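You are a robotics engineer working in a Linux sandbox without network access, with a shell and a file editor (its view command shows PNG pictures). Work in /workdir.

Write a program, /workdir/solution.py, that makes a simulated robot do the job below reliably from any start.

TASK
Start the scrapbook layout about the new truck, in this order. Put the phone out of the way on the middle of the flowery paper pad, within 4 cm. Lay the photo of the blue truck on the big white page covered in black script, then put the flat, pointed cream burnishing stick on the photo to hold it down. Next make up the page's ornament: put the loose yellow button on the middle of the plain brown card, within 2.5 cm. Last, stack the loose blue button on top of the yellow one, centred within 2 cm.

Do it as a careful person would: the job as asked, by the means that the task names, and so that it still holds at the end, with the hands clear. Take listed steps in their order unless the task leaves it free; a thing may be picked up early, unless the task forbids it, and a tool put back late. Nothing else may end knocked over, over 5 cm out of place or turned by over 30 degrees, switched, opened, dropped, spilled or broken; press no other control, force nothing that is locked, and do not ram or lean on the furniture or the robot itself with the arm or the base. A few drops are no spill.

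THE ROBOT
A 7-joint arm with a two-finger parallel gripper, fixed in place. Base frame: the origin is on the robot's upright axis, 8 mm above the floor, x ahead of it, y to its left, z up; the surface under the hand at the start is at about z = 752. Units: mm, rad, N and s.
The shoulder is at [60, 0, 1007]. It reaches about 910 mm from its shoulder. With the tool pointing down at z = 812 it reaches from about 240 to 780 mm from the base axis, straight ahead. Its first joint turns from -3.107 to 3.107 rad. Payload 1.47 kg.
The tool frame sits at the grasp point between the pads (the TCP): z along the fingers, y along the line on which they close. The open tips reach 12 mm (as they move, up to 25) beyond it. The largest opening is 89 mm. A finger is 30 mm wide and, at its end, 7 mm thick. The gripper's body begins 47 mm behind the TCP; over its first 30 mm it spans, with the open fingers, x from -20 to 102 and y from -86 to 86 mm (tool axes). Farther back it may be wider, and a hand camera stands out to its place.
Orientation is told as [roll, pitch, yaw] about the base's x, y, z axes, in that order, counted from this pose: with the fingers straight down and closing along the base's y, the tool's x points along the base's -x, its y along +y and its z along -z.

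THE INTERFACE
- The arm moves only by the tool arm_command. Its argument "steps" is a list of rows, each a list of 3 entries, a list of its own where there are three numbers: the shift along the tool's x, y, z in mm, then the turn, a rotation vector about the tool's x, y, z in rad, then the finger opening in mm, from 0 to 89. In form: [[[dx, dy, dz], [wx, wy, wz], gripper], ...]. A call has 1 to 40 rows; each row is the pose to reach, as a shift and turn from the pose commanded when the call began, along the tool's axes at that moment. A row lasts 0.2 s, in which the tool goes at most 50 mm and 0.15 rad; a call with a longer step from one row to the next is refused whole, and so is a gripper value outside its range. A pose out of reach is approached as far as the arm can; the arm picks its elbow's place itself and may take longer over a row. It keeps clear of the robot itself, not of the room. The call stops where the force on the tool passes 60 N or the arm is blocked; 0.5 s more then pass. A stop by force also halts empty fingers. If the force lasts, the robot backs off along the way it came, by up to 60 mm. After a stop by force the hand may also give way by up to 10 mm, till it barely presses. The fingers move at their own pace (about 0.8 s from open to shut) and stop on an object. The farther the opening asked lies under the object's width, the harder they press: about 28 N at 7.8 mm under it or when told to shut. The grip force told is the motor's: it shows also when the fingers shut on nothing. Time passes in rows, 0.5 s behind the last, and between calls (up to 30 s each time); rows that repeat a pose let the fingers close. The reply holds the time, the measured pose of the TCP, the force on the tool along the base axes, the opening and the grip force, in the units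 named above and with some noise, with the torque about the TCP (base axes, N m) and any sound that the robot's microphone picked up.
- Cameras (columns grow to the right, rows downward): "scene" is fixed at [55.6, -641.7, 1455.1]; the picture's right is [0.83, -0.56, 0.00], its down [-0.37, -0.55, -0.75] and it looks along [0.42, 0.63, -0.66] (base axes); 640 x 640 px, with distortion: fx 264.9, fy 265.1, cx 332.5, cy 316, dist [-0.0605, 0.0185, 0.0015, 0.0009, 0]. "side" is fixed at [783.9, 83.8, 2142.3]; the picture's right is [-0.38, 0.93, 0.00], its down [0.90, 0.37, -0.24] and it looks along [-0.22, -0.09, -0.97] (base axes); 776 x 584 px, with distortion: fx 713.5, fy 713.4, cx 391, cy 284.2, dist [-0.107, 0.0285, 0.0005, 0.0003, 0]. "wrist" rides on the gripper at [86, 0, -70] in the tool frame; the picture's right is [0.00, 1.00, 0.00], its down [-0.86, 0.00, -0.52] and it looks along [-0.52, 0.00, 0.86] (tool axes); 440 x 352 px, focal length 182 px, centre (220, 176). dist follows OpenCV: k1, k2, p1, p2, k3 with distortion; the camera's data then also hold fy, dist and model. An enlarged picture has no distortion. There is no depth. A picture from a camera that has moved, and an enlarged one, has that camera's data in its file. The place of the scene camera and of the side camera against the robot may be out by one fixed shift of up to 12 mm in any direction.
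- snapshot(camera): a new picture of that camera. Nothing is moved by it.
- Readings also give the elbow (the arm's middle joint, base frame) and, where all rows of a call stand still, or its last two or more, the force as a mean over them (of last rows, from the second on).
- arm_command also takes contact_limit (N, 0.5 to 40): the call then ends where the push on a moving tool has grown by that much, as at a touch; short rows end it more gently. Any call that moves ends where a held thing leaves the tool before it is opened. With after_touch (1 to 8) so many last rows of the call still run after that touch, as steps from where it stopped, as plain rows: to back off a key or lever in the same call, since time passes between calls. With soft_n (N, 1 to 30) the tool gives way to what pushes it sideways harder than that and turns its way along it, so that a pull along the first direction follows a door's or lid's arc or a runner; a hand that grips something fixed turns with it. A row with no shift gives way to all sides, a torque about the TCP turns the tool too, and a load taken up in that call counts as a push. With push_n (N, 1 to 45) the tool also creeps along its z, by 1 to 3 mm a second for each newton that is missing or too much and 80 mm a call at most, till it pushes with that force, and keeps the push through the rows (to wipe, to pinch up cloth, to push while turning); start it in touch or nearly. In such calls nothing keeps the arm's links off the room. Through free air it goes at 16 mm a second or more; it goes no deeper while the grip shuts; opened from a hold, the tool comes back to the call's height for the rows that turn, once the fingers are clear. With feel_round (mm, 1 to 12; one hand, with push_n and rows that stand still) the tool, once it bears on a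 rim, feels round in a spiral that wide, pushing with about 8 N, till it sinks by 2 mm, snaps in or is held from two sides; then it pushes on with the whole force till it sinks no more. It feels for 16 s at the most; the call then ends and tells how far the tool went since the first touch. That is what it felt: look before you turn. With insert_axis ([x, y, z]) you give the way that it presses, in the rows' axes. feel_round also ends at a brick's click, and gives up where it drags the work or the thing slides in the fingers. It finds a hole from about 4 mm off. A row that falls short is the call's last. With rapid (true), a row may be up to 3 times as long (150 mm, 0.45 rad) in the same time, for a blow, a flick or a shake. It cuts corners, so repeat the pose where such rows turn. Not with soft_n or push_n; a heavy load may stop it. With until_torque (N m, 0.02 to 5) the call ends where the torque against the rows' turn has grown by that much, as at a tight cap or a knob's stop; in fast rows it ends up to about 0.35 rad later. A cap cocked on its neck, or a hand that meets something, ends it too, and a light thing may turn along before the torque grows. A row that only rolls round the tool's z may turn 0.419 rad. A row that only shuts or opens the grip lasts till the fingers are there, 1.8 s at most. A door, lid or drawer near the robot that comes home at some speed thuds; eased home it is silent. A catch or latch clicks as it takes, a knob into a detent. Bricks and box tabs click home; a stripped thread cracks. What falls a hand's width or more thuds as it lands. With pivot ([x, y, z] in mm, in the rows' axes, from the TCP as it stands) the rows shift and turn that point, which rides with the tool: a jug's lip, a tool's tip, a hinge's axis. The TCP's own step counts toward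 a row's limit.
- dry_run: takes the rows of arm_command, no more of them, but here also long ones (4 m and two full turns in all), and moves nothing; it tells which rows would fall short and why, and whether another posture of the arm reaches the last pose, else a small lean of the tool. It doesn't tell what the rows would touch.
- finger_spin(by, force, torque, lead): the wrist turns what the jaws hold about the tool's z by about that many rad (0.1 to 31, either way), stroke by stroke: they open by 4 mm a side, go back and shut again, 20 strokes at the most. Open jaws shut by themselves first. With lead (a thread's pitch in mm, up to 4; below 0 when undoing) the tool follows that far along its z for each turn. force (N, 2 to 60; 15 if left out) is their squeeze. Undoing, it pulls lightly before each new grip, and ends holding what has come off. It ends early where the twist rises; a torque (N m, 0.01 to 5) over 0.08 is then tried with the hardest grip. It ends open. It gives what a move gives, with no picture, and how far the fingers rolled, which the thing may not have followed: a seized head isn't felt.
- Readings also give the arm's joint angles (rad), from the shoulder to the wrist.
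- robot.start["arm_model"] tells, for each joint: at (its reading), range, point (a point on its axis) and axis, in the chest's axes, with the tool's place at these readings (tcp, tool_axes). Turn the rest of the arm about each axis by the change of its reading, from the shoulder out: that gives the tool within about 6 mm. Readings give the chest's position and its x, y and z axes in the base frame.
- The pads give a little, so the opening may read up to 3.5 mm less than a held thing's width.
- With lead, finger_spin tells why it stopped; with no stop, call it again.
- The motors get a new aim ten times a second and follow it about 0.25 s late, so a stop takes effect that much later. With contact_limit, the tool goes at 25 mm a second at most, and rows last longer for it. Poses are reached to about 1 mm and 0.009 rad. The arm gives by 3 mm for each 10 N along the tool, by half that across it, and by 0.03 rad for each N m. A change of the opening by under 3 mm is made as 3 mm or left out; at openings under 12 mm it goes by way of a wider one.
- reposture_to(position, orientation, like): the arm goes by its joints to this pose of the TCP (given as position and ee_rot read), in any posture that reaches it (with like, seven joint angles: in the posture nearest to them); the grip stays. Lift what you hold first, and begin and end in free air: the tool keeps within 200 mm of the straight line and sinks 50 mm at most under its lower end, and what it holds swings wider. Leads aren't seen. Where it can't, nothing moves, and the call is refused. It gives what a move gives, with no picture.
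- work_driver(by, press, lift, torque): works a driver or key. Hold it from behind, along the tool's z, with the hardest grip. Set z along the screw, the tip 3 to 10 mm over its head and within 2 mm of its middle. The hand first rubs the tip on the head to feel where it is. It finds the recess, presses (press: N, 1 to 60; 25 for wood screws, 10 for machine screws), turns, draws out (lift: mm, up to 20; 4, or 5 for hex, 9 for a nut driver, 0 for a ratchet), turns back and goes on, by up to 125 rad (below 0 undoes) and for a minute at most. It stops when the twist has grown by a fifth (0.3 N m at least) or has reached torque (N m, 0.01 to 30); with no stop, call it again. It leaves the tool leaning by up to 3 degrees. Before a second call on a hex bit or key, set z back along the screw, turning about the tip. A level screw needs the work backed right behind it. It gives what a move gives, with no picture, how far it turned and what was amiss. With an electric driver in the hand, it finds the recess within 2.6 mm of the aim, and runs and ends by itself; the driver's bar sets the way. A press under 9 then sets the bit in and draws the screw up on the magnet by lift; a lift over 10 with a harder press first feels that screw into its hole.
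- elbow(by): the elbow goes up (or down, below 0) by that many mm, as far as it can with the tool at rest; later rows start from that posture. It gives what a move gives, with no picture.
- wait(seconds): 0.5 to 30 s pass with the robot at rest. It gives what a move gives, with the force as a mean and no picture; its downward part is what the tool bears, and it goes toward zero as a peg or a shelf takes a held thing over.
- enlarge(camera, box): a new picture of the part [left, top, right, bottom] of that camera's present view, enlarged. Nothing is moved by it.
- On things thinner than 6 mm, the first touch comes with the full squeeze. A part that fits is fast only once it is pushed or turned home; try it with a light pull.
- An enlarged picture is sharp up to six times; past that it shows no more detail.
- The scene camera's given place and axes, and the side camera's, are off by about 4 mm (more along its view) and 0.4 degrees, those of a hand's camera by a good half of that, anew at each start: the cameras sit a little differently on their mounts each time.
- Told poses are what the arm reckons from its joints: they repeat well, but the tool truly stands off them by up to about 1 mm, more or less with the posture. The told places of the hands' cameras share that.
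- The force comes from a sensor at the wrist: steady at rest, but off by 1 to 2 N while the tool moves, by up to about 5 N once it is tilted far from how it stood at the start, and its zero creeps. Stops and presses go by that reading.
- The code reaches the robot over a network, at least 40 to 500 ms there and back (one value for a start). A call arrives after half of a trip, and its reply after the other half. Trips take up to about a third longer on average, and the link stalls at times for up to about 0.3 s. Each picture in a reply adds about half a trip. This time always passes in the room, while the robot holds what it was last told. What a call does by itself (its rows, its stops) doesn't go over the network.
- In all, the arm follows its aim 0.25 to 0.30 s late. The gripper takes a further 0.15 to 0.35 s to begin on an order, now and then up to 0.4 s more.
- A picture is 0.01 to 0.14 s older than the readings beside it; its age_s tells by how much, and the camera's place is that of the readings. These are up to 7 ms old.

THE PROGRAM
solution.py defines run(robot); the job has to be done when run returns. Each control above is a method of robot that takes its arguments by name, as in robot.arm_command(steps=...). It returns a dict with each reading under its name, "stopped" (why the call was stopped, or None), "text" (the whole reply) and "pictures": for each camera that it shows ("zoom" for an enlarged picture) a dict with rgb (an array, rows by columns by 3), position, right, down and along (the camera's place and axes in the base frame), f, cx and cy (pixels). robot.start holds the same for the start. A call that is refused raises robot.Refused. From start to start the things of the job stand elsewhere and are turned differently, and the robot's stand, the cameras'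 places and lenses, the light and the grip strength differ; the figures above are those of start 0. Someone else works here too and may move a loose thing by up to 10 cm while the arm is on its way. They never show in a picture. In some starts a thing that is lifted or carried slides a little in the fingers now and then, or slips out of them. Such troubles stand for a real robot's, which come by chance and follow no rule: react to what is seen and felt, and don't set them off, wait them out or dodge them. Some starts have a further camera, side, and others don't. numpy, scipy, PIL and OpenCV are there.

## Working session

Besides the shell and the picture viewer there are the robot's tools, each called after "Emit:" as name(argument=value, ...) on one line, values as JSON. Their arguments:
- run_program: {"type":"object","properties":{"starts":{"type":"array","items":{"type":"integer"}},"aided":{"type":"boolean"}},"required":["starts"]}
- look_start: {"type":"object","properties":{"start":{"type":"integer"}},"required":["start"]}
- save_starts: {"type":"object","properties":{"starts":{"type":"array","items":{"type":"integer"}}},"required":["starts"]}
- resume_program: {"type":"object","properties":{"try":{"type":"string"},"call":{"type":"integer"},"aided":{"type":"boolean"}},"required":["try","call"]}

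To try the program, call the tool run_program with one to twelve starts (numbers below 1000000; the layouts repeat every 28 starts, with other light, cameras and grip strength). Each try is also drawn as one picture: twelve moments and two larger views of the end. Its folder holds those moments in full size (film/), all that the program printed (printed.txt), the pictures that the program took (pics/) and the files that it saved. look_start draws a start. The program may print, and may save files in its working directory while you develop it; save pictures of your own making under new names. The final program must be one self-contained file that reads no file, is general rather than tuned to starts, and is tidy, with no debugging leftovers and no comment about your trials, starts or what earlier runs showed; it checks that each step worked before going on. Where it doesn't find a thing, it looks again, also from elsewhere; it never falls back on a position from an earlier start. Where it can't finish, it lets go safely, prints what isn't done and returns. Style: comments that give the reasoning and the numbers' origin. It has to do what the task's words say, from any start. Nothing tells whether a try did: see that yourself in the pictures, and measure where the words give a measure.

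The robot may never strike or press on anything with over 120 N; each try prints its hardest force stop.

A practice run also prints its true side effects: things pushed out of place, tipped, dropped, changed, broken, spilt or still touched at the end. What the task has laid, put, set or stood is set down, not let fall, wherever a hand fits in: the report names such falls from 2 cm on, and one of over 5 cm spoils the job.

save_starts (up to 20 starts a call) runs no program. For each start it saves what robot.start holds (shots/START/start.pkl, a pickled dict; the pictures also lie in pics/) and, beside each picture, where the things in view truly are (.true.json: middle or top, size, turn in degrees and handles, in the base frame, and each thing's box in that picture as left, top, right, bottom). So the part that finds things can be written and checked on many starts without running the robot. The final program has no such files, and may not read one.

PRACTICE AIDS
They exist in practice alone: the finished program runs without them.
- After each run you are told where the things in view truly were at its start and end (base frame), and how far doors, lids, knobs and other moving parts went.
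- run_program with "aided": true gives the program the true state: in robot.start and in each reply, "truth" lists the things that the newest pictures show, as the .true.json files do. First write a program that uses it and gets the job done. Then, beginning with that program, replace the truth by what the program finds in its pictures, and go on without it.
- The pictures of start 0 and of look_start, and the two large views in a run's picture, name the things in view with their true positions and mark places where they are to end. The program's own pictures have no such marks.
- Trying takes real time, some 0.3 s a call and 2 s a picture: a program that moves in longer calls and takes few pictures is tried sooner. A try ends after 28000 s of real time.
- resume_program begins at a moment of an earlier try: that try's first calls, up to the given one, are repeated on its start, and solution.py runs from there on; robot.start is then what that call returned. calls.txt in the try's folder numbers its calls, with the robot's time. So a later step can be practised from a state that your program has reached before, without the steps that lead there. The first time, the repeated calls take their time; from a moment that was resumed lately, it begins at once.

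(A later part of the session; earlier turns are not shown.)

Emit:
run_program(starts=[1,3,4,5,6,9,10], aided=true)

```text
start 1: the program ran to its end; ended at 432 s after 168 calls; force stops 0; side effects: none; picture: runs/022_start1/film.png
truly, at the start (base frame, mm): phone middle [426.0, -293.0, 767.0], turned 162.0 degrees; paper pad middle [730.0, 305.0, 764.0], turned 89.0 degrees; truck photo middle [484.0, 137.0, 773.0], its own corners [[405.0, 183.0, 772.0], [411.0, 82.0, 772.0], [563.0, 91.0, 772.0], [557.0, 192.0, 772.0]], 100% lying open; script scrapbook page middle [533.0, -101.0, 761.0], its own corners [[368.0, 37.0, 761.0], [394.0, -266.0, 761.0], [697.0, -240.0, 761.0], [671.0, 63.0, 761.0]], 100% lying open; paper burnisher middle [365.0, 183.0, 764.0], turned 148.0 degrees; button middle [619.0, 101.0, 763.0], turned 101.0 degrees; kraft card middle [368.0, 338.0, 761.0], its own corners [[313.0, 370.0, 761.0], [323.0, 294.0, 761.0], [423.0, 307.0, 761.0], [413.0, 383.0, 761.0]], 100% lying open; button middle [677.0, 126.0, 763.0], turned 49.0 degrees; coffee mug middle [642.0, -395.0, 808.0], turned -89.0 degrees; cream paper strip middle [531.0, -466.0, 774.0], its own corners [[455.0, -461.0, 774.0], [455.0, -477.0, 774.0], [608.0, -472.0, 774.0], [607.0, -455.0, 774.0]], 100% lying open; yellow honeycomb tag middle [476.0, -475.0, 775.0], its own corners [[472.0, -458.0, 774.0], [467.0, -492.0, 775.0], [484.0, -492.0, 775.0], [481.0, -458.0, 774.0]], 100% lying open; floral die cut middle [450.0, -485.0, 775.0], its own corners [[441.0, -464.0, 775.0], [439.0, -506.0, 775.0], [458.0, -507.0, 775.0], [460.0, -465.0, 775.0]], 100% lying open; narrow paper strip middle [439.0, -483.0, 774.0], its own corners [[390.0, -474.0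, 773.0], [389.0, -483.0, 772.0], [489.0, -492.0, 774.0], [489.0, -484.0, 774.0]], 100% lying open; orange paper strip middle [474.0, -503.0, 775.0], its own corners [[427.0, -498.0, 776.0], [427.0, -509.0, 776.0], [522.0, -507.0, 775.0], [522.0, -496.0, 775.0]], 100% lying open; long white offcut middle [310.0, -435.0, 760.0], its own corners [[295.0, -357.0, 760.0], [316.0, -514.0, 760.0], [325.0, -512.0, 760.0], [304.0, -356.0, 760.0]], 100% lying open; journaling pen middle [789.0, -190.0, 765.0], turned -82.0 degrees
truly, at the end (base frame, mm): phone middle [730.0, 306.0, 773.0], turned 83.0 degrees; paper pad middle [730.0, 305.0, 764.0], turned 89.0 degrees; truck photo middle [531.0, -103.0, 762.0], its own corners [[452.0, -57.0, 762.0], [458.0, -158.0, 762.0], [610.0, -149.0, 762.0], [604.0, -47.0, 762.0]], 100% lying open; script scrapbook page middle [533.0, -102.0, 761.0], its own corners [[368.0, 37.0, 761.0], [394.0, -266.0, 761.0], [698.0, -240.0, 761.0], [672.0, 63.0, 761.0]], 100% lying open; paper burnisher middle [527.0, -100.0, 765.0], turned 161.0 degrees; button middle [367.0, 336.0, 763.0], turned 134.0 degrees; kraft card middle [369.0, 338.0, 761.0], its own corners [[313.0, 368.0, 761.0], [324.0, 293.0, 761.0], [425.0, 307.0, 761.0], [414.0, 383.0, 761.0]], 100% lying open; button middle [365.0, 335.0, 767.0], turned 82.0 degrees; eraser middle [484.0, 138.0, 767.0], turned 5.0 degrees; road trip stamp middle [304.0, 510.0, 774.0], turned -78.0 degrees; pink dotted paper middle [533.0, 320.0, 762.0], its own corners [[444.0, 381.0, 762.0], [472.0, 232.0, 762.0], [622.0, 259.0, 762.0], [594.0, 409.0, 762.0]], 100% lying open; green sprig paper middle [538.0, 329.0, 762.0], its own corners [[455.0, 397.0, 762.0], [470.0, 246.0, 762.0], [621.0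, 260.0, 762.0], [607.0, 412.0, 762.0]], 100% lying open; yellow check paper middle [544.0, 337.0, 761.0], its own corners [[467.0, 413.0, 761.0], [468.0, 260.0, 761.0], [620.0, 262.0, 761.0], [619.0, 414.0, 761.0]], 100% lying open; embossing crank middle [545.0, 512.0, 884.0], turned to 0.0 degrees (shut 0.0, open 1440.0); love it stamp middle [299.0, 572.0, 774.0], turned -84.0 degrees; embossing folder's lid middle [431.0, 609.0, 799.0], turned to -0.0 degrees (shut 0.0, open 110.0)
truly, parts that move: paper pad's cover turns from 0 (shut) to 180 (open) degrees: -0 at the start, -0 to -0 on the way, -0 at the end; embossing crank turns from 0 (shut) to 1440 (open) degrees: 0 at the start, 0 to 0 on the way, 0 at the end; embossing folder's lid turns from 0 (shut) to 110 (open) degrees: -0 at the start, -0 to -0 on the way, -0 at the end; embossing folder slides from 0 (shut) to 200 (open) mm: 0 at the start, 0 to 0 on the way, 0 at the end; punch lever turns from 0 (shut) to 12 (open) degrees: -0 at the start, -0 to -0 on the way, -0 at the end; volume down key slides from 0 (shut) to 1 (open) mm: -0 at the start, -0 to -0 on the way, -0 at the end; phone side key slides from 0 (shut) to 1 (open) mm: -0 at the start, -0 to -0 on the way, -0 at the end; volume up key slides from 0 (shut) to 1 (open) mm: -0 at the start, -0 to -0 on the way, -0 at the end

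start 3: the program ran to its end; ended at 295 s after 142 calls; force stops 0; side effects: none; picture: runs/022_start3/film.png
truly, at the start (base frame, mm): phone middle [590.0, -215.0, 774.0], turned -98.0 degrees; paper pad middle [771.0, 231.0, 772.0], turned -94.0 degrees; truck photo middle [503.0, 75.0, 780.0], its own corners [[432.0, 133.0, 779.0], [422.0, 32.0, 779.0], [574.0, 17.0, 779.0], [584.0, 118.0, 779.0]], 100% lying open; script scrapbook page middle [514.0, -168.0, 769.0], its own corners [[373.0, -6.0, 769.0], [352.0, -310.0, 769.0], [656.0, -330.0, 769.0], [677.0, -26.0, 769.0]], 100% lying open; paper burnisher middle [431.0, 156.0, 771.0], turned -2.0 degrees; button middle [670.0, 33.0, 770.0], turned -94.0 degrees; kraft card middle [419.0, 292.0, 769.0], its own corners [[369.0, 331.0, 769.0], [367.0, 255.0, 769.0], [469.0, 253.0, 769.0], [470.0, 329.0, 769.0]], 100% lying open; button middle [665.0, 103.0, 770.0], turned -94.0 degrees; yellow honeycomb tag middle [402.0, -528.0, 782.0], its own corners [[400.0, -511.0, 781.0], [391.0, -544.0, 783.0], [407.0, -547.0, 783.0], [409.0, -512.0, 781.0]], 100% lying open; narrow paper strip middle [364.0, -531.0, 781.0], its own corners [[317.0, -515.0, 780.0], [315.0, -523.0, 780.0], [411.0, -548.0, 781.0], [413.0, -540.0, 781.0]], 100% lying open; floral die cut middle [374.0, -535.0, 782.0], its own corners [[369.0, -512.0, 782.0], [360.0, -553.0, 782.0], [379.0, -557.0, 782.0], [388.0, -516.0, 783.0]], 100% lying open; coffee mug middle [578.0, -475.0, 815.0], turned -98.0 degrees; cream paper strip middle [457.0, -528.0, 781.0], its own corners [[383.0, -511.0, 781.0], [381.0, -528.0, 781.0], [532.0, -545.0, 781.0], [534.0, -529.0, 781.0]], 100% lying open; long white offcut middle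 [243.0, -463.0, 767.0], its own corners [[240.0, -384.0, 767.0], [238.0, -542.0, 767.0], [247.0, -542.0, 767.0], [249.0, -384.0, 767.0]], 100% lying open; sage flowered scrap middle [327.0, -541.0, 780.0], its own corners [[312.0, -522.0, 779.0], [307.0, -554.0, 779.0], [343.0, -559.0, 781.0], [347.0, -528.0, 780.0]], 100% lying open; orange paper strip middle [395.0, -555.0, 783.0], its own corners [[349.0, -543.0, 783.0], [348.0, -554.0, 783.0], [442.0, -568.0, 782.0], [443.0, -557.0, 782.0]], 100% lying open
truly, at the end (base frame, mm): phone middle [770.0, 231.0, 781.0], turned -72.0 degrees; paper pad middle [771.0, 231.0, 772.0], turned -94.0 degrees; truck photo middle [515.0, -170.0, 769.0], its own corners [[446.0, -110.0, 769.0], [433.0, -211.0, 769.0], [584.0, -229.0, 769.0], [597.0, -128.0, 769.0]], 100% lying open; script scrapbook page middle [514.0, -170.0, 769.0], its own corners [[372.0, -8.0, 769.0], [351.0, -312.0, 769.0], [655.0, -332.0, 769.0], [676.0, -28.0, 769.0]], 100% lying open; paper burnisher middle [516.0, -166.0, 772.0], turned -30.0 degrees; button middle [417.0, 290.0, 771.0], turned -55.0 degrees; kraft card middle [419.0, 293.0, 769.0], its own corners [[369.0, 332.0, 769.0], [367.0, 256.0, 769.0], [469.0, 253.0, 769.0], [470.0, 330.0, 769.0]], 100% lying open; button middle [416.0, 289.0, 774.0], turned -64.0 degrees; eraser middle [503.0, 80.0, 774.0], turned -3.0 degrees; road trip stamp middle [382.0, 471.0, 781.0], turned -87.0 degrees; pink dotted paper middle [579.0, 249.0, 770.0], its own corners [[500.0, 323.0, 770.0], [505.0, 170.0, 769.0], [657.0, 175.0, 770.0], [653.0, 327.0, 770.0]], 100% lying open; green sprig paper middle [586.0, 256.0, 769.0], its own corners [[514.0, 337.0, 769.0], [505.0, 185.0, 769.0], [657.0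, 176.0, 769.0], [666.0, 328.0, 769.0]], 100% lying open; yellow check paper middle [592.0, 264.0, 769.0], its own corners [[528.0, 350.0, 769.0], [506.0, 200.0, 769.0], [657.0, 178.0, 769.0], [678.0, 328.0, 769.0]], 100% lying open; embossing crank middle [620.0, 437.0, 892.0], turned to 0.0 degrees (shut 0.0, open 1440.0); love it stamp middle [387.0, 533.0, 781.0], turned -93.0 degrees; embossing folder's lid middle [522.0, 550.0, 807.0], turned to -0.0 degrees (shut 0.0, open 110.0)
truly, parts that move: embossing crank turns from 0 (shut) to 1440 (open) degrees: 0 at the start, 0 to 0 on the way, 0 at the end; paper pad's cover turns from 0 (shut) to 180 (open) degrees: -0 at the start, -0 to -0 on the way, -0 at the end; embossing folder's lid turns from 0 (shut) to 110 (open) degrees: -0 at the start, -0 to -0 on the way, -0 at the end; embossing folder slides from 0 (shut) to 200 (open) mm: 0 at the start, 0 to 0 on the way, 0 at the end; volume down key slides from 0 (shut) to 1 (open) mm: -0 at the start, -0 to -0 on the way, -0 at the end; volume up key slides from 0 (shut) to 1 (open) mm: -0 at the start, -0 to -0 on the way, -0 at the end; phone side key slides from 0 (shut) to 1 (open) mm: -0 at the start, -0 to -0 on the way, -0 at the end; punch lever turns from 0 (shut) to 12 (open) degrees: -0 at the start, -0 to -0 on the way, -0 at the end

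start 4: the program ran to its end; ended at 518 s after 237 calls; force stops 0; side effects: none; picture: runs/022_start4/film.png
truly, at the start (base frame, mm): phone middle [519.0, -215.0, 769.0], turned -95.0 degrees; paper pad middle [665.0, 138.0, 767.0], turned 98.0 degrees; truck photo middle [400.0, -5.0, 775.0], its own corners [[327.0, 50.0, 774.0], [321.0, -51.0, 774.0], [474.0, -60.0, 774.0], [479.0, 42.0, 774.0]], 100% lying open; script scrapbook page middle [421.0, -247.0, 764.0], its own corners [[274.0, -90.0, 764.0], [265.0, -395.0, 764.0], [569.0, -404.0, 764.0], [578.0, -99.0, 764.0]], 100% lying open; paper burnisher middle [278.0, -14.0, 766.0], turned -18.0 degrees; button middle [792.0, -117.0, 765.0], turned -91.0 degrees; kraft card middle [308.0, 209.0, 764.0], its own corners [[256.0, 246.0, 764.0], [258.0, 170.0, 764.0], [359.0, 171.0, 764.0], [358.0, 248.0, 764.0]], 100% lying open; button middle [775.0, 7.0, 765.0], turned 102.0 degrees; pink dotted paper middle [470.0, 172.0, 764.0], its own corners [[388.0, 243.0, 764.0], [399.0, 91.0, 764.0], [551.0, 101.0, 764.0], [540.0, 253.0, 764.0]], 100% lying open; teal ink pad lid middle [702.0, -110.0, 775.0], turned -92.0 degrees; black ink pad lid middle [705.0, -15.0, 775.0], turned -92.0 degrees; green sprig paper middle [476.0, 180.0, 764.0], its own corners [[401.0, 257.0, 764.0], [398.0, 105.0, 764.0], [551.0, 102.0, 764.0], [554.0, 255.0, 764.0]], 100% lying open; teal ink pad middle [702.0, -110.0, 769.0], turned -92.0 degrees; yellow check paper middle [482.0, 188.0, 764.0], its own corners [[414.0, 271.0, 764.0], [399.0, 120.0, 764.0], [550.0, 104.0, 764.0], [566.0, 255.0, 764.0]], 100% lying open; stamp cleaning pad lid middle [699.0, -205.0, 775.0], turned -92.0 degrees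; stamp cleaning pad middle [699.0, -205.0, 769.0], turned -92.0 degrees
truly, at the end (base frame, mm): phone middle [666.0, 139.0, 775.0], turned -78.0 degrees; paper pad middle [665.0, 138.0, 767.0], turned 98.0 degrees; truck photo middle [425.0, -250.0, 764.0], its own corners [[351.0, -195.0, 764.0], [346.0, -297.0, 764.0], [499.0, -304.0, 764.0], [504.0, -203.0, 764.0]], 100% lying open; script scrapbook page middle [421.0, -248.0, 764.0], its own corners [[273.0, -92.0, 764.0], [266.0, -396.0, 764.0], [570.0, -404.0, 764.0], [577.0, -99.0, 764.0]], 100% lying open; paper burnisher middle [425.0, -249.0, 767.0], turned -25.0 degrees; button middle [306.0, 207.0, 765.0], turned -35.0 degrees; kraft card middle [308.0, 208.0, 764.0], its own corners [[257.0, 245.0, 764.0], [258.0, 169.0, 764.0], [359.0, 171.0, 764.0], [358.0, 247.0, 764.0]], 100% lying open; button middle [305.0, 206.0, 769.0], turned 142.0 degrees; road trip stamp middle [264.0, 386.0, 776.0], turned -85.0 degrees; eraser middle [401.0, -1.0, 769.0], turned -1.0 degrees; pink dotted paper middle [470.0, 172.0, 764.0], its own corners [[388.0, 243.0, 764.0], [399.0, 91.0, 764.0], [551.0, 101.0, 764.0], [540.0, 253.0, 764.0]], 100% lying open; green sprig paper middle [476.0, 180.0, 764.0], its own corners [[401.0, 257.0, 764.0], [398.0, 105.0, 764.0], [551.0, 102.0, 764.0], [554.0, 255.0, 764.0]], 100% lying open; yellow check paper middle [482.0, 188.0, 764.0], its own corners [[414.0, 271.0, 764.0], [399.0, 120.0, 764.0], [550.0, 104.0, 764.0], [566.0, 255.0, 764.0]], 100% lying open; embossing crank middle [503.0, 361.0, 886.0], turned to 0.0 degrees (shut 0.0, open 1440.0); love it stamp middle [266.0, 448.0, 776.0], turned -91.0 degrees; embossing folder's lid middle [401.0, 470.0, 801.0],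 turned to -0.0 degrees (shut 0.0, open 110.0)
truly, parts that move: embossing crank turns from 0 (shut) to 1440 (open) degrees: 0 at the start, 0 to 0 on the way, 0 at the end; paper pad's cover turns from 0 (shut) to 180 (open) degrees: -0 at the start, -0 to -0 on the way, -0 at the end; punch lever turns from 0 (shut) to 12 (open) degrees: -0 at the start, -0 to -0 on the way, -0 at the end; embossing folder's lid turns from 0 (shut) to 110 (open) degrees: -0 at the start, -0 to -0 on the way, -0 at the end; embossing folder slides from 0 (shut) to 200 (open) mm: 0 at the start, 0 to 0 on the way, 0 at the end; phone side key slides from 0 (shut) to 1 (open) mm: -0 at the start, -0 to -0 on the way, -0 at the end; volume down key slides from 0 (shut) to 1 (open) mm: -0 at the start, -0 to -0 on the way, -0 at the end; volume up key slides from 0 (shut) to 1 (open) mm: -0 at the start, -0 to -0 on the way, -0 at the end

start 5: the program ran to its end; ended at 204 s after 133 calls; force stops 0; side effects: none; picture: runs/022_start5/film.png
truly, at the start (base frame, mm): phone middle [627.0, -205.0, 772.0], turned -93.0 degrees; paper pad middle [770.0, 255.0, 769.0], turned -89.0 degrees; truck photo middle [516.0, 77.0, 777.0], its own corners [[441.0, 129.0, 777.0], [439.0, 27.0, 777.0], [592.0, 25.0, 777.0], [593.0, 127.0, 777.0]], 100% lying open; script scrapbook page middle [548.0, -164.0, 766.0], its own corners [[393.0, -14.0, 766.0], [398.0, -319.0, 766.0], [703.0, -314.0, 766.0], [698.0, -9.0, 766.0]], 100% lying open; paper burnisher middle [437.0, 151.0, 769.0], turned 3.0 degrees; button middle [687.0, 49.0, 768.0], turned -89.0 degrees; kraft card middle [414.0, 286.0, 766.0], its own corners [[361.0, 321.0, 766.0], [366.0, 245.0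, 766.0], [467.0, 251.0, 766.0], [463.0, 327.0, 766.0]], 100% lying open; button middle [676.0, 119.0, 768.0], turned -89.0 degrees; embossing crank middle [603.0, 447.0, 889.0], turned to 0.0 degrees (shut 0.0, open 1440.0); road trip stamp middle [363.0, 462.0, 779.0], turned -82.0 degrees; love it stamp middle [362.0, 524.0, 779.0], turned -88.0 degrees; embossing folder's lid middle [495.0, 552.0, 804.0], turned to -0.0 degrees (shut 0.0, open 110.0); embossing folder middle [499.0, 552.0, 799.0], slid to 0.0 (shut 0.0, open 200.0); pink dotted paper middle [578.0, 257.0, 767.0], its own corners [[493.0, 324.0, 767.0], [511.0, 172.0, 767.0], [662.0, 190.0, 767.0], [645.0, 341.0, 767.0]], 100% lying open; green sprig paper middle [583.0, 265.0, 767.0], its own corners [[505.0, 339.0, 767.0], [509.0, 187.0, 767.0], [662.0, 191.0, 767.0], [658.0, 343.0, 767.0]], 100% lying open; yellow check paper middle [589.0, 273.0, 766.0], its own corners [[518.0, 354.0, 766.0], [509.0, 201.0, 766.0], [661.0, 192.0, 766.0], [670.0, 344.0, 766.0]], 100% lying open
truly, at the end (base frame, mm): phone middle [767.0, 254.0, 778.0], turned -70.0 degrees; paper pad middle [770.0, 255.0, 769.0], turned -89.0 degrees; truck photo middle [516.0, 77.0, 777.0], its own corners [[441.0, 129.0, 777.0], [439.0, 27.0, 777.0], [592.0, 25.0, 777.0], [593.0, 127.0, 777.0]], 100% lying open; script scrapbook page middle [548.0, -164.0, 766.0], its own corners [[393.0, -15.0, 766.0], [399.0, -319.0, 766.0], [703.0, -314.0, 766.0], [698.0, -9.0, 766.0]], 100% lying open; paper burnisher middle [437.0, 151.0, 769.0], turned 3.0 degrees; button middle [687.0, 49.0, 768.0], turned -89.0 degrees; kraft card middle [414.0, 286.0, 766.0], its own corners [[361.0, 321.0, 766.0], [366.0, 245.0, 766.0], [467.0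, 251.0, 766.0], [463.0, 327.0, 766.0]], 100% lying open; button middle [676.0, 119.0, 768.0], turned -89.0 degrees
truly, parts that move: embossing crank turns from 0 (shut) to 1440 (open) degrees: 0 at the start, 0 to 0 on the way, 0 at the end; embossing folder's lid turns from 0 (shut) to 110 (open) degrees: -0 at the start, -0 to -0 on the way, -0 at the end; embossing folder slides from 0 (shut) to 200 (open) mm: 0 at the start, 0 to 0 on the way, 0 at the end; paper pad's cover turns from 0 (shut) to 180 (open) degrees: -0 at the start, -0 to -0 on the way, -0 at the end; phone side key slides from 0 (shut) to 1 (open) mm: -0 at the start, -0 to -0 on the way, -0 at the end; volume down key slides from 0 (shut) to 1 (open) mm: -0 at the start, -0 to -0 on the way, -0 at the end; volume up key slides from 0 (shut) to 1 (open) mm: -0 at the start, -0 to -0 on the way, -0 at the end; punch lever turns from 0 (shut) to 12 (open) degrees: -0 at the start, -0 to -0 on the way, -0 at the end
Stopped, as the page wasn't found. Not done: lay the photo on the page; put the stick on the photo; put the yellow button on the card; stack the blue button on the yellow one.

start 6: the program ran to its end; ended at 386 s after 169 calls; force stops 0; side effects: none; picture: runs/022_start6/film.png
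truly, at the start (base frame, mm): phone middle [564.0, -161.0, 768.0], turned -1.0 degrees; paper pad middle [791.0, 225.0, 766.0], turned -2.0 degrees; truck photo middle [412.0, 58.0, 774.0], its own corners [[341.0, 116.0, 773.0], [331.0, 14.0, 773.0], [483.0, 0.0, 773.0], [493.0, 101.0, 773.0]], 100% lying open; script scrapbook page middle [423.0, -185.0, 763.0], its own corners [[282.0, -23.0, 763.0], [260.0, -327.0, 763.0], [565.0, -348.0, 763.0], [586.0, -44.0, 763.0]], 100% lying open; paper burnisher middle [333.0, 147.0, 765.0], turned -69.0 degrees; button middle [631.0, -30.0, 764.0], turned 6.0 degrees; kraft card middle [328.0, 275.0, 763.0], its own corners [[278.0, 314.0, 763.0], [276.0, 238.0, 763.0], [378.0, 235.0, 763.0], [380.0, 311.0, 763.0]], 100% lying open; button middle [487.0, -1.0, 764.0], turned 60.0 degrees; pink dotted paper middle [488.0, 231.0, 763.0], its own corners [[410.0, 305.0, 763.0], [414.0, 153.0, 763.0], [566.0, 157.0, 763.0], [562.0, 310.0, 763.0]], 100% lying open; green sprig paper middle [495.0, 239.0, 763.0], its own corners [[423.0, 319.0, 763.0], [414.0, 167.0, 763.0], [566.0, 158.0, 763.0], [575.0, 311.0, 763.0]], 100% lying open; yellow check paper middle [501.0, 246.0, 763.0], its own corners [[437.0, 333.0, 763.0], [415.0, 182.0, 763.0], [566.0, 160.0, 763.0], [588.0, 311.0, 763.0]], 100% lying open; embossing crank middle [529.0, 419.0, 886.0], turned to 0.0 degrees (shut 0.0, open 1440.0); black ink pad lid middle [716.0, 35.0, 774.0], turned -94.0 degrees; black ink pad middle [716.0, 35.0, 768.0], turned -94.0 degrees; blank gift tag middle [611.0, 369.0, 763.0], its own corners [[641.0, 389.0, 763.0], [573.0, 394.0, 763.0], [569.0, 349.0, 763.0], [638.0, 344.0, 763.0]], 100% lying open; teal ink pad lid middle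 [709.0, -60.0, 774.0], turned -94.0 degrees
truly, at the end (base frame, mm): phone middle [787.0, 224.0, 775.0], turned 107.0 degrees; paper pad middle [791.0, 225.0, 766.0], turned -2.0 degrees; truck photo middle [426.0, -190.0, 763.0], its own corners [[355.0, -132.0, 763.0], [346.0, -234.0, 763.0], [497.0, -247.0, 763.0], [507.0, -146.0, 763.0]], 100% lying open; script scrapbook page middle [424.0, -185.0, 763.0], its own corners [[283.0, -23.0, 763.0], [262.0, -327.0, 763.0], [566.0, -348.0, 763.0], [587.0, -44.0, 763.0]], 100% lying open; paper burnisher middle [426.0, -189.0, 766.0], turned 152.0 degrees; button middle [323.0, 271.0, 765.0], turned 52.0 degrees; kraft card middle [327.0, 276.0, 763.0], its own corners [[276.0, 314.0, 763.0], [276.0, 238.0, 763.0], [378.0, 238.0, 763.0], [378.0, 314.0, 763.0]], 100% lying open; button middle [319.0, 269.0, 768.0], turned 105.0 degrees; eraser middle [412.0, 59.0, 768.0], turned -4.0 degrees; pink dotted paper middle [488.0, 231.0, 763.0], its own corners [[410.0, 305.0, 763.0], [414.0, 153.0, 763.0], [566.0, 157.0, 763.0], [562.0, 310.0, 763.0]], 100% lying open; road trip stamp middle [291.0, 454.0, 775.0], turned -87.0 degrees; green sprig paper middle [495.0, 239.0, 763.0], its own corners [[423.0, 319.0, 763.0], [414.0, 167.0, 763.0], [566.0, 158.0, 763.0], [575.0, 311.0, 763.0]], 100% lying open; yellow check paper middle [501.0, 246.0, 763.0], its own corners [[437.0, 333.0, 763.0], [415.0, 182.0, 763.0], [566.0, 160.0, 763.0], [588.0, 311.0, 763.0]], 100% lying open; embossing crank middle [529.0, 419.0, 886.0], turned to 0.0 degrees (shut 0.0, open 1440.0); love it stamp middle [296.0, 516.0, 775.0], turned -93.0 degrees; embossing folder's lid middle [431.0, 532.0, 800.0], turned to -0.0 degrees (shut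 0.0, open 110.0)
truly, parts that move: embossing crank turns from 0 (shut) to 1440 (open) degrees: 0 at the start, 0 to 0 on the way, 0 at the end; embossing folder's lid turns from 0 (shut) to 110 (open) degrees: -0 at the start, -0 to -0 on the way, -0 at the end; embossing folder slides from 0 (shut) to 200 (open) mm: 0 at the start, 0 to 0 on the way, 0 at the end; volume down key slides from 0 (shut) to 1 (open) mm: -0 at the start, -0 to -0 on the way, -0 at the end; volume up key slides from 0 (shut) to 1 (open) mm: -0 at the start, -0 to -0 on the way, -0 at the end; paper pad's cover turns from 0 (shut) to 180 (open) degrees: -0 at the start, -0 to -0 on the way, -0 at the end; punch lever turns from 0 (shut) to 12 (open) degrees: -0 at the start, -0 to -0 on the way, -0 at the end

start 9: the program ran to its end; ended at 279 s after 146 calls; force stops 0; side effects: page was pushed out of place; picture: runs/022_start9/film.png
truly, at the start (base frame, mm): phone middle [738.0, -142.0, 763.0], turned 169.0 degrees; paper pad middle [789.0, 283.0, 760.0], turned -88.0 degrees; truck photo middle [538.0, 101.0, 769.0], its own corners [[462.0, 151.0, 768.0], [463.0, 49.0, 768.0], [615.0, 50.0, 768.0], [614.0, 152.0, 768.0]], 100% lying open; script scrapbook page middle [575.0, -140.0, 757.0], its own corners [[417.0, 7.0, 757.0], [428.0, -298.0, 757.0], [733.0, -287.0, 757.0], [722.0, 18.0, 757.0]], 100% lying open; paper burnisher middle [429.0, 170.0, 760.0], turned 71.0 degrees; button middle [778.0, 111.0, 759.0], turned 76.0 degrees; kraft card middle [432.0, 308.0, 757.0], its own corners [[378.0, 341.0, 757.0], [385.0, 265.0, 757.0], [486.0, 274.0, 757.0], [480.0, 350.0, 757.0]], 100% lying open; button middle [768.0, 166.0, 759.0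], turned 32.0 degrees; pink dotted paper middle [596.0, 281.0, 758.0], its own corners [[510.0, 347.0, 758.0], [531.0, 196.0, 758.0], [682.0, 216.0, 758.0], [661.0, 367.0, 758.0]], 100% lying open; green sprig paper middle [602.0, 290.0, 758.0], its own corners [[522.0, 362.0, 758.0], [529.0, 210.0, 758.0], [682.0, 217.0, 758.0], [674.0, 369.0, 758.0]], 100% lying open; yellow check paper middle [608.0, 298.0, 757.0], its own corners [[535.0, 377.0, 757.0], [528.0, 225.0, 757.0], [681.0, 219.0, 757.0], [687.0, 371.0, 757.0]], 100% lying open; teal ink pad lid middle [846.0, 15.0, 769.0], turned -88.0 degrees; black ink pad lid middle [843.0, 110.0, 769.0], turned -88.0 degrees; teal ink pad middle [846.0, 15.0, 763.0], turned -88.0 degrees; black ink pad middle [843.0, 110.0, 763.0], turned -88.0 degrees; paper pad's cover middle [787.0, 283.0, 763.0], turned to -0.0 degrees (shut 0.0, open 180.0)
truly, at the end (base frame, mm): phone middle [788.0, 283.0, 769.0], turned 80.0 degrees; paper pad middle [789.0, 283.0, 760.0], turned -88.0 degrees; truck photo middle [538.0, 101.0, 769.0], its own corners [[462.0, 151.0, 768.0], [463.0, 49.0, 768.0], [615.0, 50.0, 768.0], [614.0, 152.0, 768.0]], 100% lying open; script scrapbook page middle [639.0, -123.0, 757.0], its own corners [[476.0, 18.0, 757.0], [499.0, -286.0, 757.0], [803.0, -264.0, 757.0], [780.0, 40.0, 757.0]], 100% lying open; paper burnisher middle [429.0, 170.0, 760.0], turned 71.0 degrees; button middle [778.0, 111.0, 759.0], turned 76.0 degrees; kraft card middle [432.0, 308.0, 757.0], its own corners [[378.0, 341.0, 757.0], [385.0, 265.0, 757.0], [486.0, 274.0, 757.0], [480.0, 350.0, 757.0]], 100% lying open; button middle [768.0, 166.0, 759.0], turned 32.0 degrees
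truly, parts that move: paper pad's cover turns from 0 (shut) to 180 (open) degrees: -0 at the start, -0 to -0 on the way, -0 at the end; embossing crank turns from 0 (shut) to 1440 (open) degrees: 0 at the start, 0 to 0 on the way, 0 at the end; embossing folder's lid turns from 0 (shut) to 110 (open) degrees: -0 at the start, -0 to -0 on the way, -0 at the end; embossing folder slides from 0 (shut) to 200 (open) mm: 0 at the start, 0 to 0 on the way, 0 at the end; phone side key slides from 0 (shut) to 1 (open) mm: -0 at the start, -0 to -0 on the way, -0 at the end; punch lever turns from 0 (shut) to 12 (open) degrees: -0 at the start, -0 to -0 on the way, -0 at the end; volume up key slides from 0 (shut) to 1 (open) mm: -0 at the start, -0 to -0 on the way, -0 at the end
Stopped, as the page wasn't found. Not done: lay the photo on the page; put the stick on the photo; put the yellow button on the card; stack the blue button on the yellow one.

start 10: the program ran to its end; ended at 371 s after 190 calls; force stops 0; side effects: button yellow tipped; picture: runs/022_start10/film.png
truly, at the start (base frame, mm): phone middle [503.0, -249.0, 766.0], turned -75.0 degrees; paper pad middle [768.0, 119.0, 763.0], turned -92.0 degrees; truck photo middle [505.0, -45.0, 771.0], its own corners [[432.0, 10.0, 770.0], [426.0, -91.0, 770.0], [578.0, -101.0, 770.0], [584.0, 1.0, 770.0]], 100% lying open; script scrapbook page middle [525.0, -288.0, 760.0], its own corners [[378.0, -130.0, 760.0], [367.0, -435.0, 760.0], [672.0, -445.0, 760.0], [682.0, -141.0, 760.0]], 100% lying open; paper burnisher middle [569.0, 14.0, 763.0], turned -16.0 degrees; button middle [743.0, -256.0, 761.0], turned -38.0 degrees; kraft card middle [414.0, 169.0, 760.0], its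 own corners [[363.0, 206.0, 760.0], [363.0, 130.0, 760.0], [465.0, 131.0, 760.0], [464.0, 207.0, 760.0]], 100% lying open; button middle [729.0, -3.0, 761.0], turned 107.0 degrees; stamp cleaning pad lid middle [802.0, -248.0, 771.0], turned -92.0 degrees; stamp cleaning pad middle [802.0, -248.0, 766.0], turned -92.0 degrees; teal ink pad lid middle [806.0, -153.0, 771.0], turned -92.0 degrees; teal ink pad middle [806.0, -153.0, 766.0], turned -92.0 degrees; journaling pen middle [768.0, -406.0, 764.0], turned -89.0 degrees; black ink pad lid middle [810.0, -58.0, 771.0], turned -92.0 degrees; black ink pad middle [810.0, -58.0, 766.0], turned -92.0 degrees; pink dotted paper middle [575.0, 131.0, 761.0], its own corners [[495.0, 202.0, 761.0], [504.0, 50.0, 761.0], [656.0, 60.0, 761.0], [647.0, 212.0, 761.0]], 100% lying open
truly, at the end (base frame, mm): phone middle [766.0, 119.0, 772.0], turned -80.0 degrees; paper pad middle [768.0, 119.0, 763.0], turned -92.0 degrees; truck photo middle [527.0, -294.0, 760.0], its own corners [[451.0, -243.0, 760.0], [451.0, -344.0, 760.0], [603.0, -345.0, 760.0], [604.0, -243.0, 760.0]], 100% lying open; script scrapbook page middle [525.0, -289.0, 760.0], its own corners [[378.0, -132.0, 760.0], [367.0, -436.0, 760.0], [672.0, -447.0, 760.0], [682.0, -142.0, 760.0]], 100% lying open; paper burnisher middle [522.0, -290.0, 764.0], turned -23.0 degrees; button middle [405.0, 165.0, 762.0], turned 39.0 degrees; kraft card middle [414.0, 168.0, 760.0], its own corners [[363.0, 206.0, 760.0], [364.0, 130.0, 760.0], [466.0, 131.0, 760.0], [465.0, 207.0, 760.0]], 100% lying open; button middle [401.0, 163.0, 765.0], turned 132.0 degrees; road trip stamp middle [371.0, 347.0, 773.0], turned -85.0 degrees; pink dotted paper middle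 [575.0, 123.0, 761.0], its own corners [[493.0, 193.0, 761.0], [504.0, 41.0, 761.0], [656.0, 53.0, 761.0], [645.0, 205.0, 761.0]], 100% lying open; eraser middle [505.0, -45.0, 765.0], turned -2.0 degrees; green sprig paper middle [581.0, 131.0, 760.0], its own corners [[505.0, 208.0, 760.0], [504.0, 56.0, 760.0], [656.0, 54.0, 760.0], [658.0, 207.0, 760.0]], 100% lying open; yellow check paper middle [587.0, 139.0, 760.0], its own corners [[519.0, 222.0, 760.0], [504.0, 70.0, 760.0], [656.0, 56.0, 760.0], [670.0, 207.0, 760.0]], 100% lying open; embossing crank middle [610.0, 320.0, 883.0], turned to 0.0 degrees (shut 0.0, open 1440.0); love it stamp middle [374.0, 409.0, 773.0], turned -91.0 degrees; embossing folder's lid middle [508.0, 430.0, 798.0], turned to -0.0 degrees (shut 0.0, open 110.0)
truly, parts that move: embossing crank turns from 0 (shut) to 1440 (open) degrees: 0 at the start, 0 to 0 on the way, 0 at the end; paper pad's cover turns from 0 (shut) to 180 (open) degrees: -0 at the start, -0 to -0 on the way, -0 at the end; punch lever turns from 0 (shut) to 12 (open) degrees: -0 at the start, -0 to -0 on the way, -0 at the end; embossing folder's lid turns from 0 (shut) to 110 (open) degrees: -0 at the start, -0 to -0 on the way, -0 at the end; embossing folder slides from 0 (shut) to 200 (open) mm: 0 at the start, 0 to 0 on the way, 0 at the end; phone side key slides from 0 (shut) to 1 (open) mm: -0 at the start, -0 to -0 on the way, -0 at the end; volume down key slides from 0 (shut) to 1 (open) mm: -0 at the start, -0 to -0 on the way, -0 at the end; volume up key slides from 0 (shut) to 1 (open) mm: -0 at the start, -0 to -0 on the way, -0 at the end
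```

```bash
cd /workdir && python lg.py
```

```text
start1 sv 2 carr 4 lay 1 DONE #168 cpu 68 | pad:66,53,52 phone:81,78h,79,78 page:99,95,96 photo:69,65h,63,68,47,68 stick:32,33,11,7,25,28,91,56h,66,65 card:96,76,96,96 yello:97,95h,23g,61g,96,96,2,2 blue:97,96h,22g,56g,97,97
start3 sv 1 carr 4 lay 1 DONE #142 cpu 36 | pad:52,34,35 phone:79,67h,80,79 page:99,91,90 photo:93,87h,79,79,63,79 stick:91,77h,63,64 card:97,87,97,97 yello:97,97h,21g,59g,96,96,1,4 blue:97,97h,21g,62g,97,97
start4 sv 3 carr 7 lay 1 DONE #237 cpu 88 | pad:55,46,47 phone:80,74h,76!,74,44h,76!,71,47h,80,79 page:99,92,90 photo:89,88h,82,84,63,83 stick:14,0,33,34,37,22,23,89,73h,60!,57,48h,64,64 card:97,89,97,97 yello:21,23,93,96h,34g,63g,96,89,2,3 blue:96,97h,32g,89g,97,97
     #38 MOVE P(666,138,813.0 h-6.06 l-0.00,-0.00) stopped in row 14: the held thing left the tool err 212.2 [-0.059, 0.497, -0.07
     #55 MOVE P(666,138,812.8 h0.21 l0.00,-0.00) stopped in row 7: the held thing left the tool err 163.0 [0.031, 0.534, -0.077, 1
     #140 MOVE P(426,-250,815.9 h-6.72 l0.00,0.01) stopped in row 14: the held thing left the tool err 103.2 [-0.211, -0.058, -0.2
start5 sv 4 carr 1 lay 0 NOT DONE #133 cpu 7 | pad:56,41 phone:80,72h,79 page:39,33,12,12,34,33,38,47!,41,35,26,35,33,38,40,46!,33,37,30,30,41,45,34
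start6 sv 2 carr 4 lay 1 DONE #169 cpu 73 | pad:56,37,37 phone:82,76h,75,74 page:99,94,93 photo:89,81h,64,68,50,66 stick:15,35,23,28,0,26,25,66,41h,62,61 card:96,63,96,96 yello:97,96h,23g,73g,97,97,13,10 blue:97,96h,18g,72g,96,96
start9 sv 4 carr 1 lay 0 NOT DONE #146 cpu 9 | pad:56,40 phone:74,69h,79 page:28,9,25,9,26,8,21,45,20,14,34,11,54!,21,23,45,21,16,35,32,16,18,46,20,14,33,23,56!,20
start10 sv 1 carr 7 lay 1 DONE #190 cpu 36 | pad:60,30,32 phone:80,70h,75,79 page:99,94,97 photo:90,72h,67,64,49,64 stick:88,60h,56,55 card:95,79,96,96 yello:97,96h,97!,97,95h,98,98,97h,97!,97,93h,44g,82g,97,97,12,10 blue:97,96h,37g,90g,96,95
     #101 MOVE P(383,154,812.0 h0.44 l0.04,0.02) stopped in row 16: the held thing left the tool err 370.0 [-0.209, 0.641, 0.106, 
     #117 MOVE P(381,153,811.0 h-5.84 l0.00,-0.00) stopped in row 13: the held thing left the tool err 241.8 [-0.026, 0.408, 0.093
     #133 MOVE P(380,153,811.8 h-5.84 l-0.00,0.00) stopped in row 8: the held thing left the tool err 152.1 [0.145, 0.237, 0.058, 
```

```bash
cd /workdir && ls && wc -l src/*.py && cat src/a_arm.py
```

```text
__pycache__
base.py
collect.py
data
dl.py
ed.py
exp_arm.py
exp_head.py
lg.py
lib0.py
mk.sh
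pics
plan_test.py
runs
shots
solution.py
src
src_v1
start0
t1.py
t10.py
t11.py
t2.py
t3.py
t4.py
t5.py
t6.py
t7.py
t8.py
t9.py
tab.py
v
x.py
x1.py
zs.py
  204 src/a_arm.py
  259 src/b_eye.py
  228 src/c_look.py
  346 src/d_job.py
   57 src/z_dev.py
 1094 total
import copy
import itertools
from collections import Counter, namedtuple

import cv2
import numpy as np
from scipy.optimize import least_squares
from scipy.spatial.transform import Rotation

UP = np.array([0.0, 0.0, 1.0])
OPEN = 89.0


def wrap(angle):
    return (angle + np.pi) % (2 * np.pi) - np.pi


def unit(angle):
    return np.array([np.cos(angle), np.sin(angle), 0.0])


def at(point, z):
    return np.array([point[0], point[1], z], float)


def spot(place, z):
    """Places on the desk are complex numbers, x + iy in mm, so that turning a shape is a product."""
    return np.array([place.real, place.imag, z], float)


def place_of(point):
    return complex(point[0], point[1])


def turn(vector):
    return cv2.Rodrigues(np.asarray(vector, float))[0]


def tip_length(opening):
    """How far the fingertips stand beyond the TCP. They swing on 54.6 mm links and are longest, 25.2 mm,
    at an opening of 18 mm (fitted to touches on a table at seven openings)."""
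    return 25.2 - 54.6 + np.sqrt(54.6 ** 2 - (opening / 2 - 9) ** 2)


class Pose(namedtuple("Pose", "point heading lean")):
    """A TCP pose. heading: the bearing of the camera's side of the upright hand. lean: a level vector, the way
    that the fingers point off the vertical, its length being the angle."""

    @property
    def axes(self):
        return turn(np.cross(self.lean, UP)) @ turn(self.heading * UP) @ np.diag([1.0, -1.0, -1.0])

    @staticmethod
    def from_axes(point, axes):
        sideways = at(axes[:, 2], 0)
        size = np.linalg.norm(sideways)
        lean = sideways * np.arctan2(size, -axes[2, 2]) / max(size, 1e-9)
        upright = turn(np.cross(UP, lean)) @ axes
        return Pose(np.array(point, float), np.arctan2(upright[1, 0], upright[0, 0]), lean)

    def shifted(self, by):
        return self._replace(point=self.point + by)

    def backed(self, by):
        return self.shifted(-by * self.axes[:, 2])

    def to_base(self, points):
        return self.point + points @ self.axes.T

    def to_tool(self, points):
        return (points - self.point) @ self.axes

    def turned(self, angle, place):
        """Turned about the upright line through the place."""
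        spin, pivot = turn(angle * UP), spot(place, 0)
        return Pose(pivot + spin @ (self.point - pivot), self.heading + angle, spin @ self.lean)

    def lowest(self, opening):
        """The height of the fingertips' lowest corner. They are 30 mm wide and 7 mm thick."""
        slope = self.axes[2]
        return self.point[2] + tip_length(opening) * slope[2] - 15 * abs(slope[0]) - (opening / 2 + 7) * abs(slope[1])

    def standing(self, z, opening):
        """Raised or lowered till that corner is at height z."""
        return self.shifted((z - self.lowest(opening)) * UP)


class Arm:
    TOLD_ZERO = np.diag([-1.0, 1.0, -1.0])  # the tool's axes at roll = pitch = yaw = 0

    def __init__(self, robot):
        self.robot, self.reply, self.opening = robot, robot.start, OPEN
        model = robot.start["arm_model"]
        chest, origin = np.array(robot.start["chest axes"]).T, np.array(robot.start["chest position"])
        self.zero, self.limits = np.array(model["at"]), np.array(model["range"])
        self.joint_points = np.array(model["point"]) @ chest.T + origin
        self.joint_axes = np.array(model["axis"]) @ chest.T
        self.tool = chest @ model["tcp"] + origin, chest @ np.array(model["tool_axes"]).T
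        self.shoulder = at(self.joint_points[0], 0)

    @property
    def pose(self):
        axes = Rotation.from_euler("xyz", self.reply["ee_rot"]).as_matrix() @ self.TOLD_ZERO
        return Pose.from_axes(self.reply["position"], axes)

    @property
    def width(self):
        return self.reply["gripper_width"]

    def polar(self, point):
        """Distance and bearing from the first joint's axis."""
        x, y = np.asarray(point[:2]) - self.shoulder[:2]
        return np.hypot(x, y), np.arctan2(y, x)

    def forward(self, joints):
        rotation, shift, points, axes = np.eye(3), np.zeros(3), [], []
        for point, axis, angle in zip(self.joint_points, self.joint_axes, joints - self.zero):
            points.append(rotation @ point + shift)
            axes.append(rotation @ axis)
            step = turn(axis * angle)
            shift = shift + rotation @ (point - step @ point)
            rotation = rotation @ step
        return rotation @ self.tool[0] + shift, rotation @ self.tool[1], np.array(points), np.array(axes)

    def posture(self, pose):
        """Joint angles for the pose with the elbow straight up (third joint at 0), or None if there are none."""
        bearing = self.polar(pose.point)[1]
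        joints = np.array([bearing, 0.4, 0, 2.0, 0, 0.9, wrap(bearing - pose.heading)])
        free, goal = [0, 1, 3, 4, 5, 6], pose.axes
        for _ in range(40):
            point, axes, points, hinges = self.forward(joints)
            error = np.r_[(pose.point - point) / 300, cv2.Rodrigues(goal @ axes.T)[0].ravel()]
            if np.linalg.norm(error) < 1e-3:
                return joints
            jacobian = np.vstack([np.cross(hinges, point - points).T / 300, hinges.T])[:, free]
            step = jacobian.T @ np.linalg.solve(jacobian @ jacobian.T + 5e-4 * np.eye(6), error)
            joints[free] += step * min(1, 0.4 / np.abs(step).max())
        return None

    def reaches(self, pose):
        """True where the pose leaves some room to each joint's stop, to the stretched elbow (0.4 rad) and to the
        straight wrist (0 rad), near which small moves need large turns."""
        joints = self.posture(pose)
        if joints is None or joints[3] < 0.65 or joints[5] < 0.2 or abs(joints[6]) > 2.8:
            return False
        return bool(np.all((joints > self.limits[:, 0] + 0.02) & (joints < self.limits[:, 1] - 0.02)))

    def backed_to(self, pose, z):
        """The pose backed along the tool up to height z, or as near to it as the arm reaches."""
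        way = max(0, (z - pose.point[2]) / -pose.axes[2, 2])
        return next(filter(self.reaches, (pose.backed(share * way) for share in (1, 0.8, 0.6, 0.4, 0.2))), pose)

    def unwind(self, pose):
        """Goes by the joints to the elbow-up posture. Only for poses high over the desk."""
        angles = Rotation.from_matrix(pose.axes @ self.TOLD_ZERO).as_euler("xyz")
        self.reply = self.robot.reposture_to(position=pose.point.tolist(), orientation=angles.tolist(),
                                             like=self.posture(pose).tolist())

    def path(self, goal, stride):
        """Poses up to the goal, eased at both ends. The way curves round the shoulder, and the heading is counted
        from the outward bearing, so that the last joint never has to cross its stop, which faces the base."""
        def chart(pose):
            radius, bearing = self.polar(pose.point)
            return np.r_[radius, bearing, pose.point[2], wrap(pose.heading - bearing), turn(-bearing * UP) @ pose.lean]

        first, last = chart(self.pose), chart(goal)
        change = last - first
        length = np.linalg.norm(change[:3] * [1, max(first[0], last[0]), 1])
        angle = abs(change[1] + change[3]) + np.linalg.norm(change[4:]) + abs(change[1]) * 0.5
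        count = int(np.ceil(1.3 * max(length / stride, angle / 0.14, 0.1)))
        share = np.arange(1, count + 1) / count
        share -= 0.3 * np.sin(2 * np.pi * share) / (2 * np.pi)
        return [Pose(at(self.shoulder + c[0] * unit(c[1]), c[2]), c[1] + c[3], turn(c[1] * UP) @ c[4:])
                for c in first + share[:, None] * change]

    def move(self, goal, opening=None, stride=45.0, **options):
        """Moves to the goal by at most stride mm a row. Returns why the move stopped early, or None."""
        if opening is not None:
            self.opening = float(opening)
        poses = self.path(goal, stride)
        for first in range(0, len(poses), 40):
            here = self.pose
            back = here.axes.T
            rows = [[(back @ (pose.point - here.point)).tolist(),
                     Rotation.from_matrix(back @ pose.axes).as_rotvec().tolist(), self.opening]
                    for pose in poses[first:first + 40]]
            self.reply = self.robot.arm_command(steps=rows, **options)
            if self.reply["stopped"]:
                return self.reply["stopped"]
        return None

    def jaws(self, opening):
        self.opening = float(opening)
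        self.reply = self.robot.arm_command(steps=[[[0, 0, 0], [0, 0, 0], self.opening]] * 3)
        return self.width

    def touch(self, pose, force=2.0):
        """Goes along the tool to the pose and up to 6 mm beyond, till something is felt. The last 6 mm before it are
        crept, since a stop comes 0.25 s late and the arm presses 3 N harder for each mm. The wrist's sensor wavers
        by up to 2 N in motion, so a touch that comes early is tried again with twice the force."""
        if self.move(pose.backed(6), stride=5, contact_limit=force + 1):
            if self.move(pose.backed(6), stride=1.5, contact_limit=2 * force):
                return
        self.move(pose.backed(-6), stride=1.3, contact_limit=force)
```

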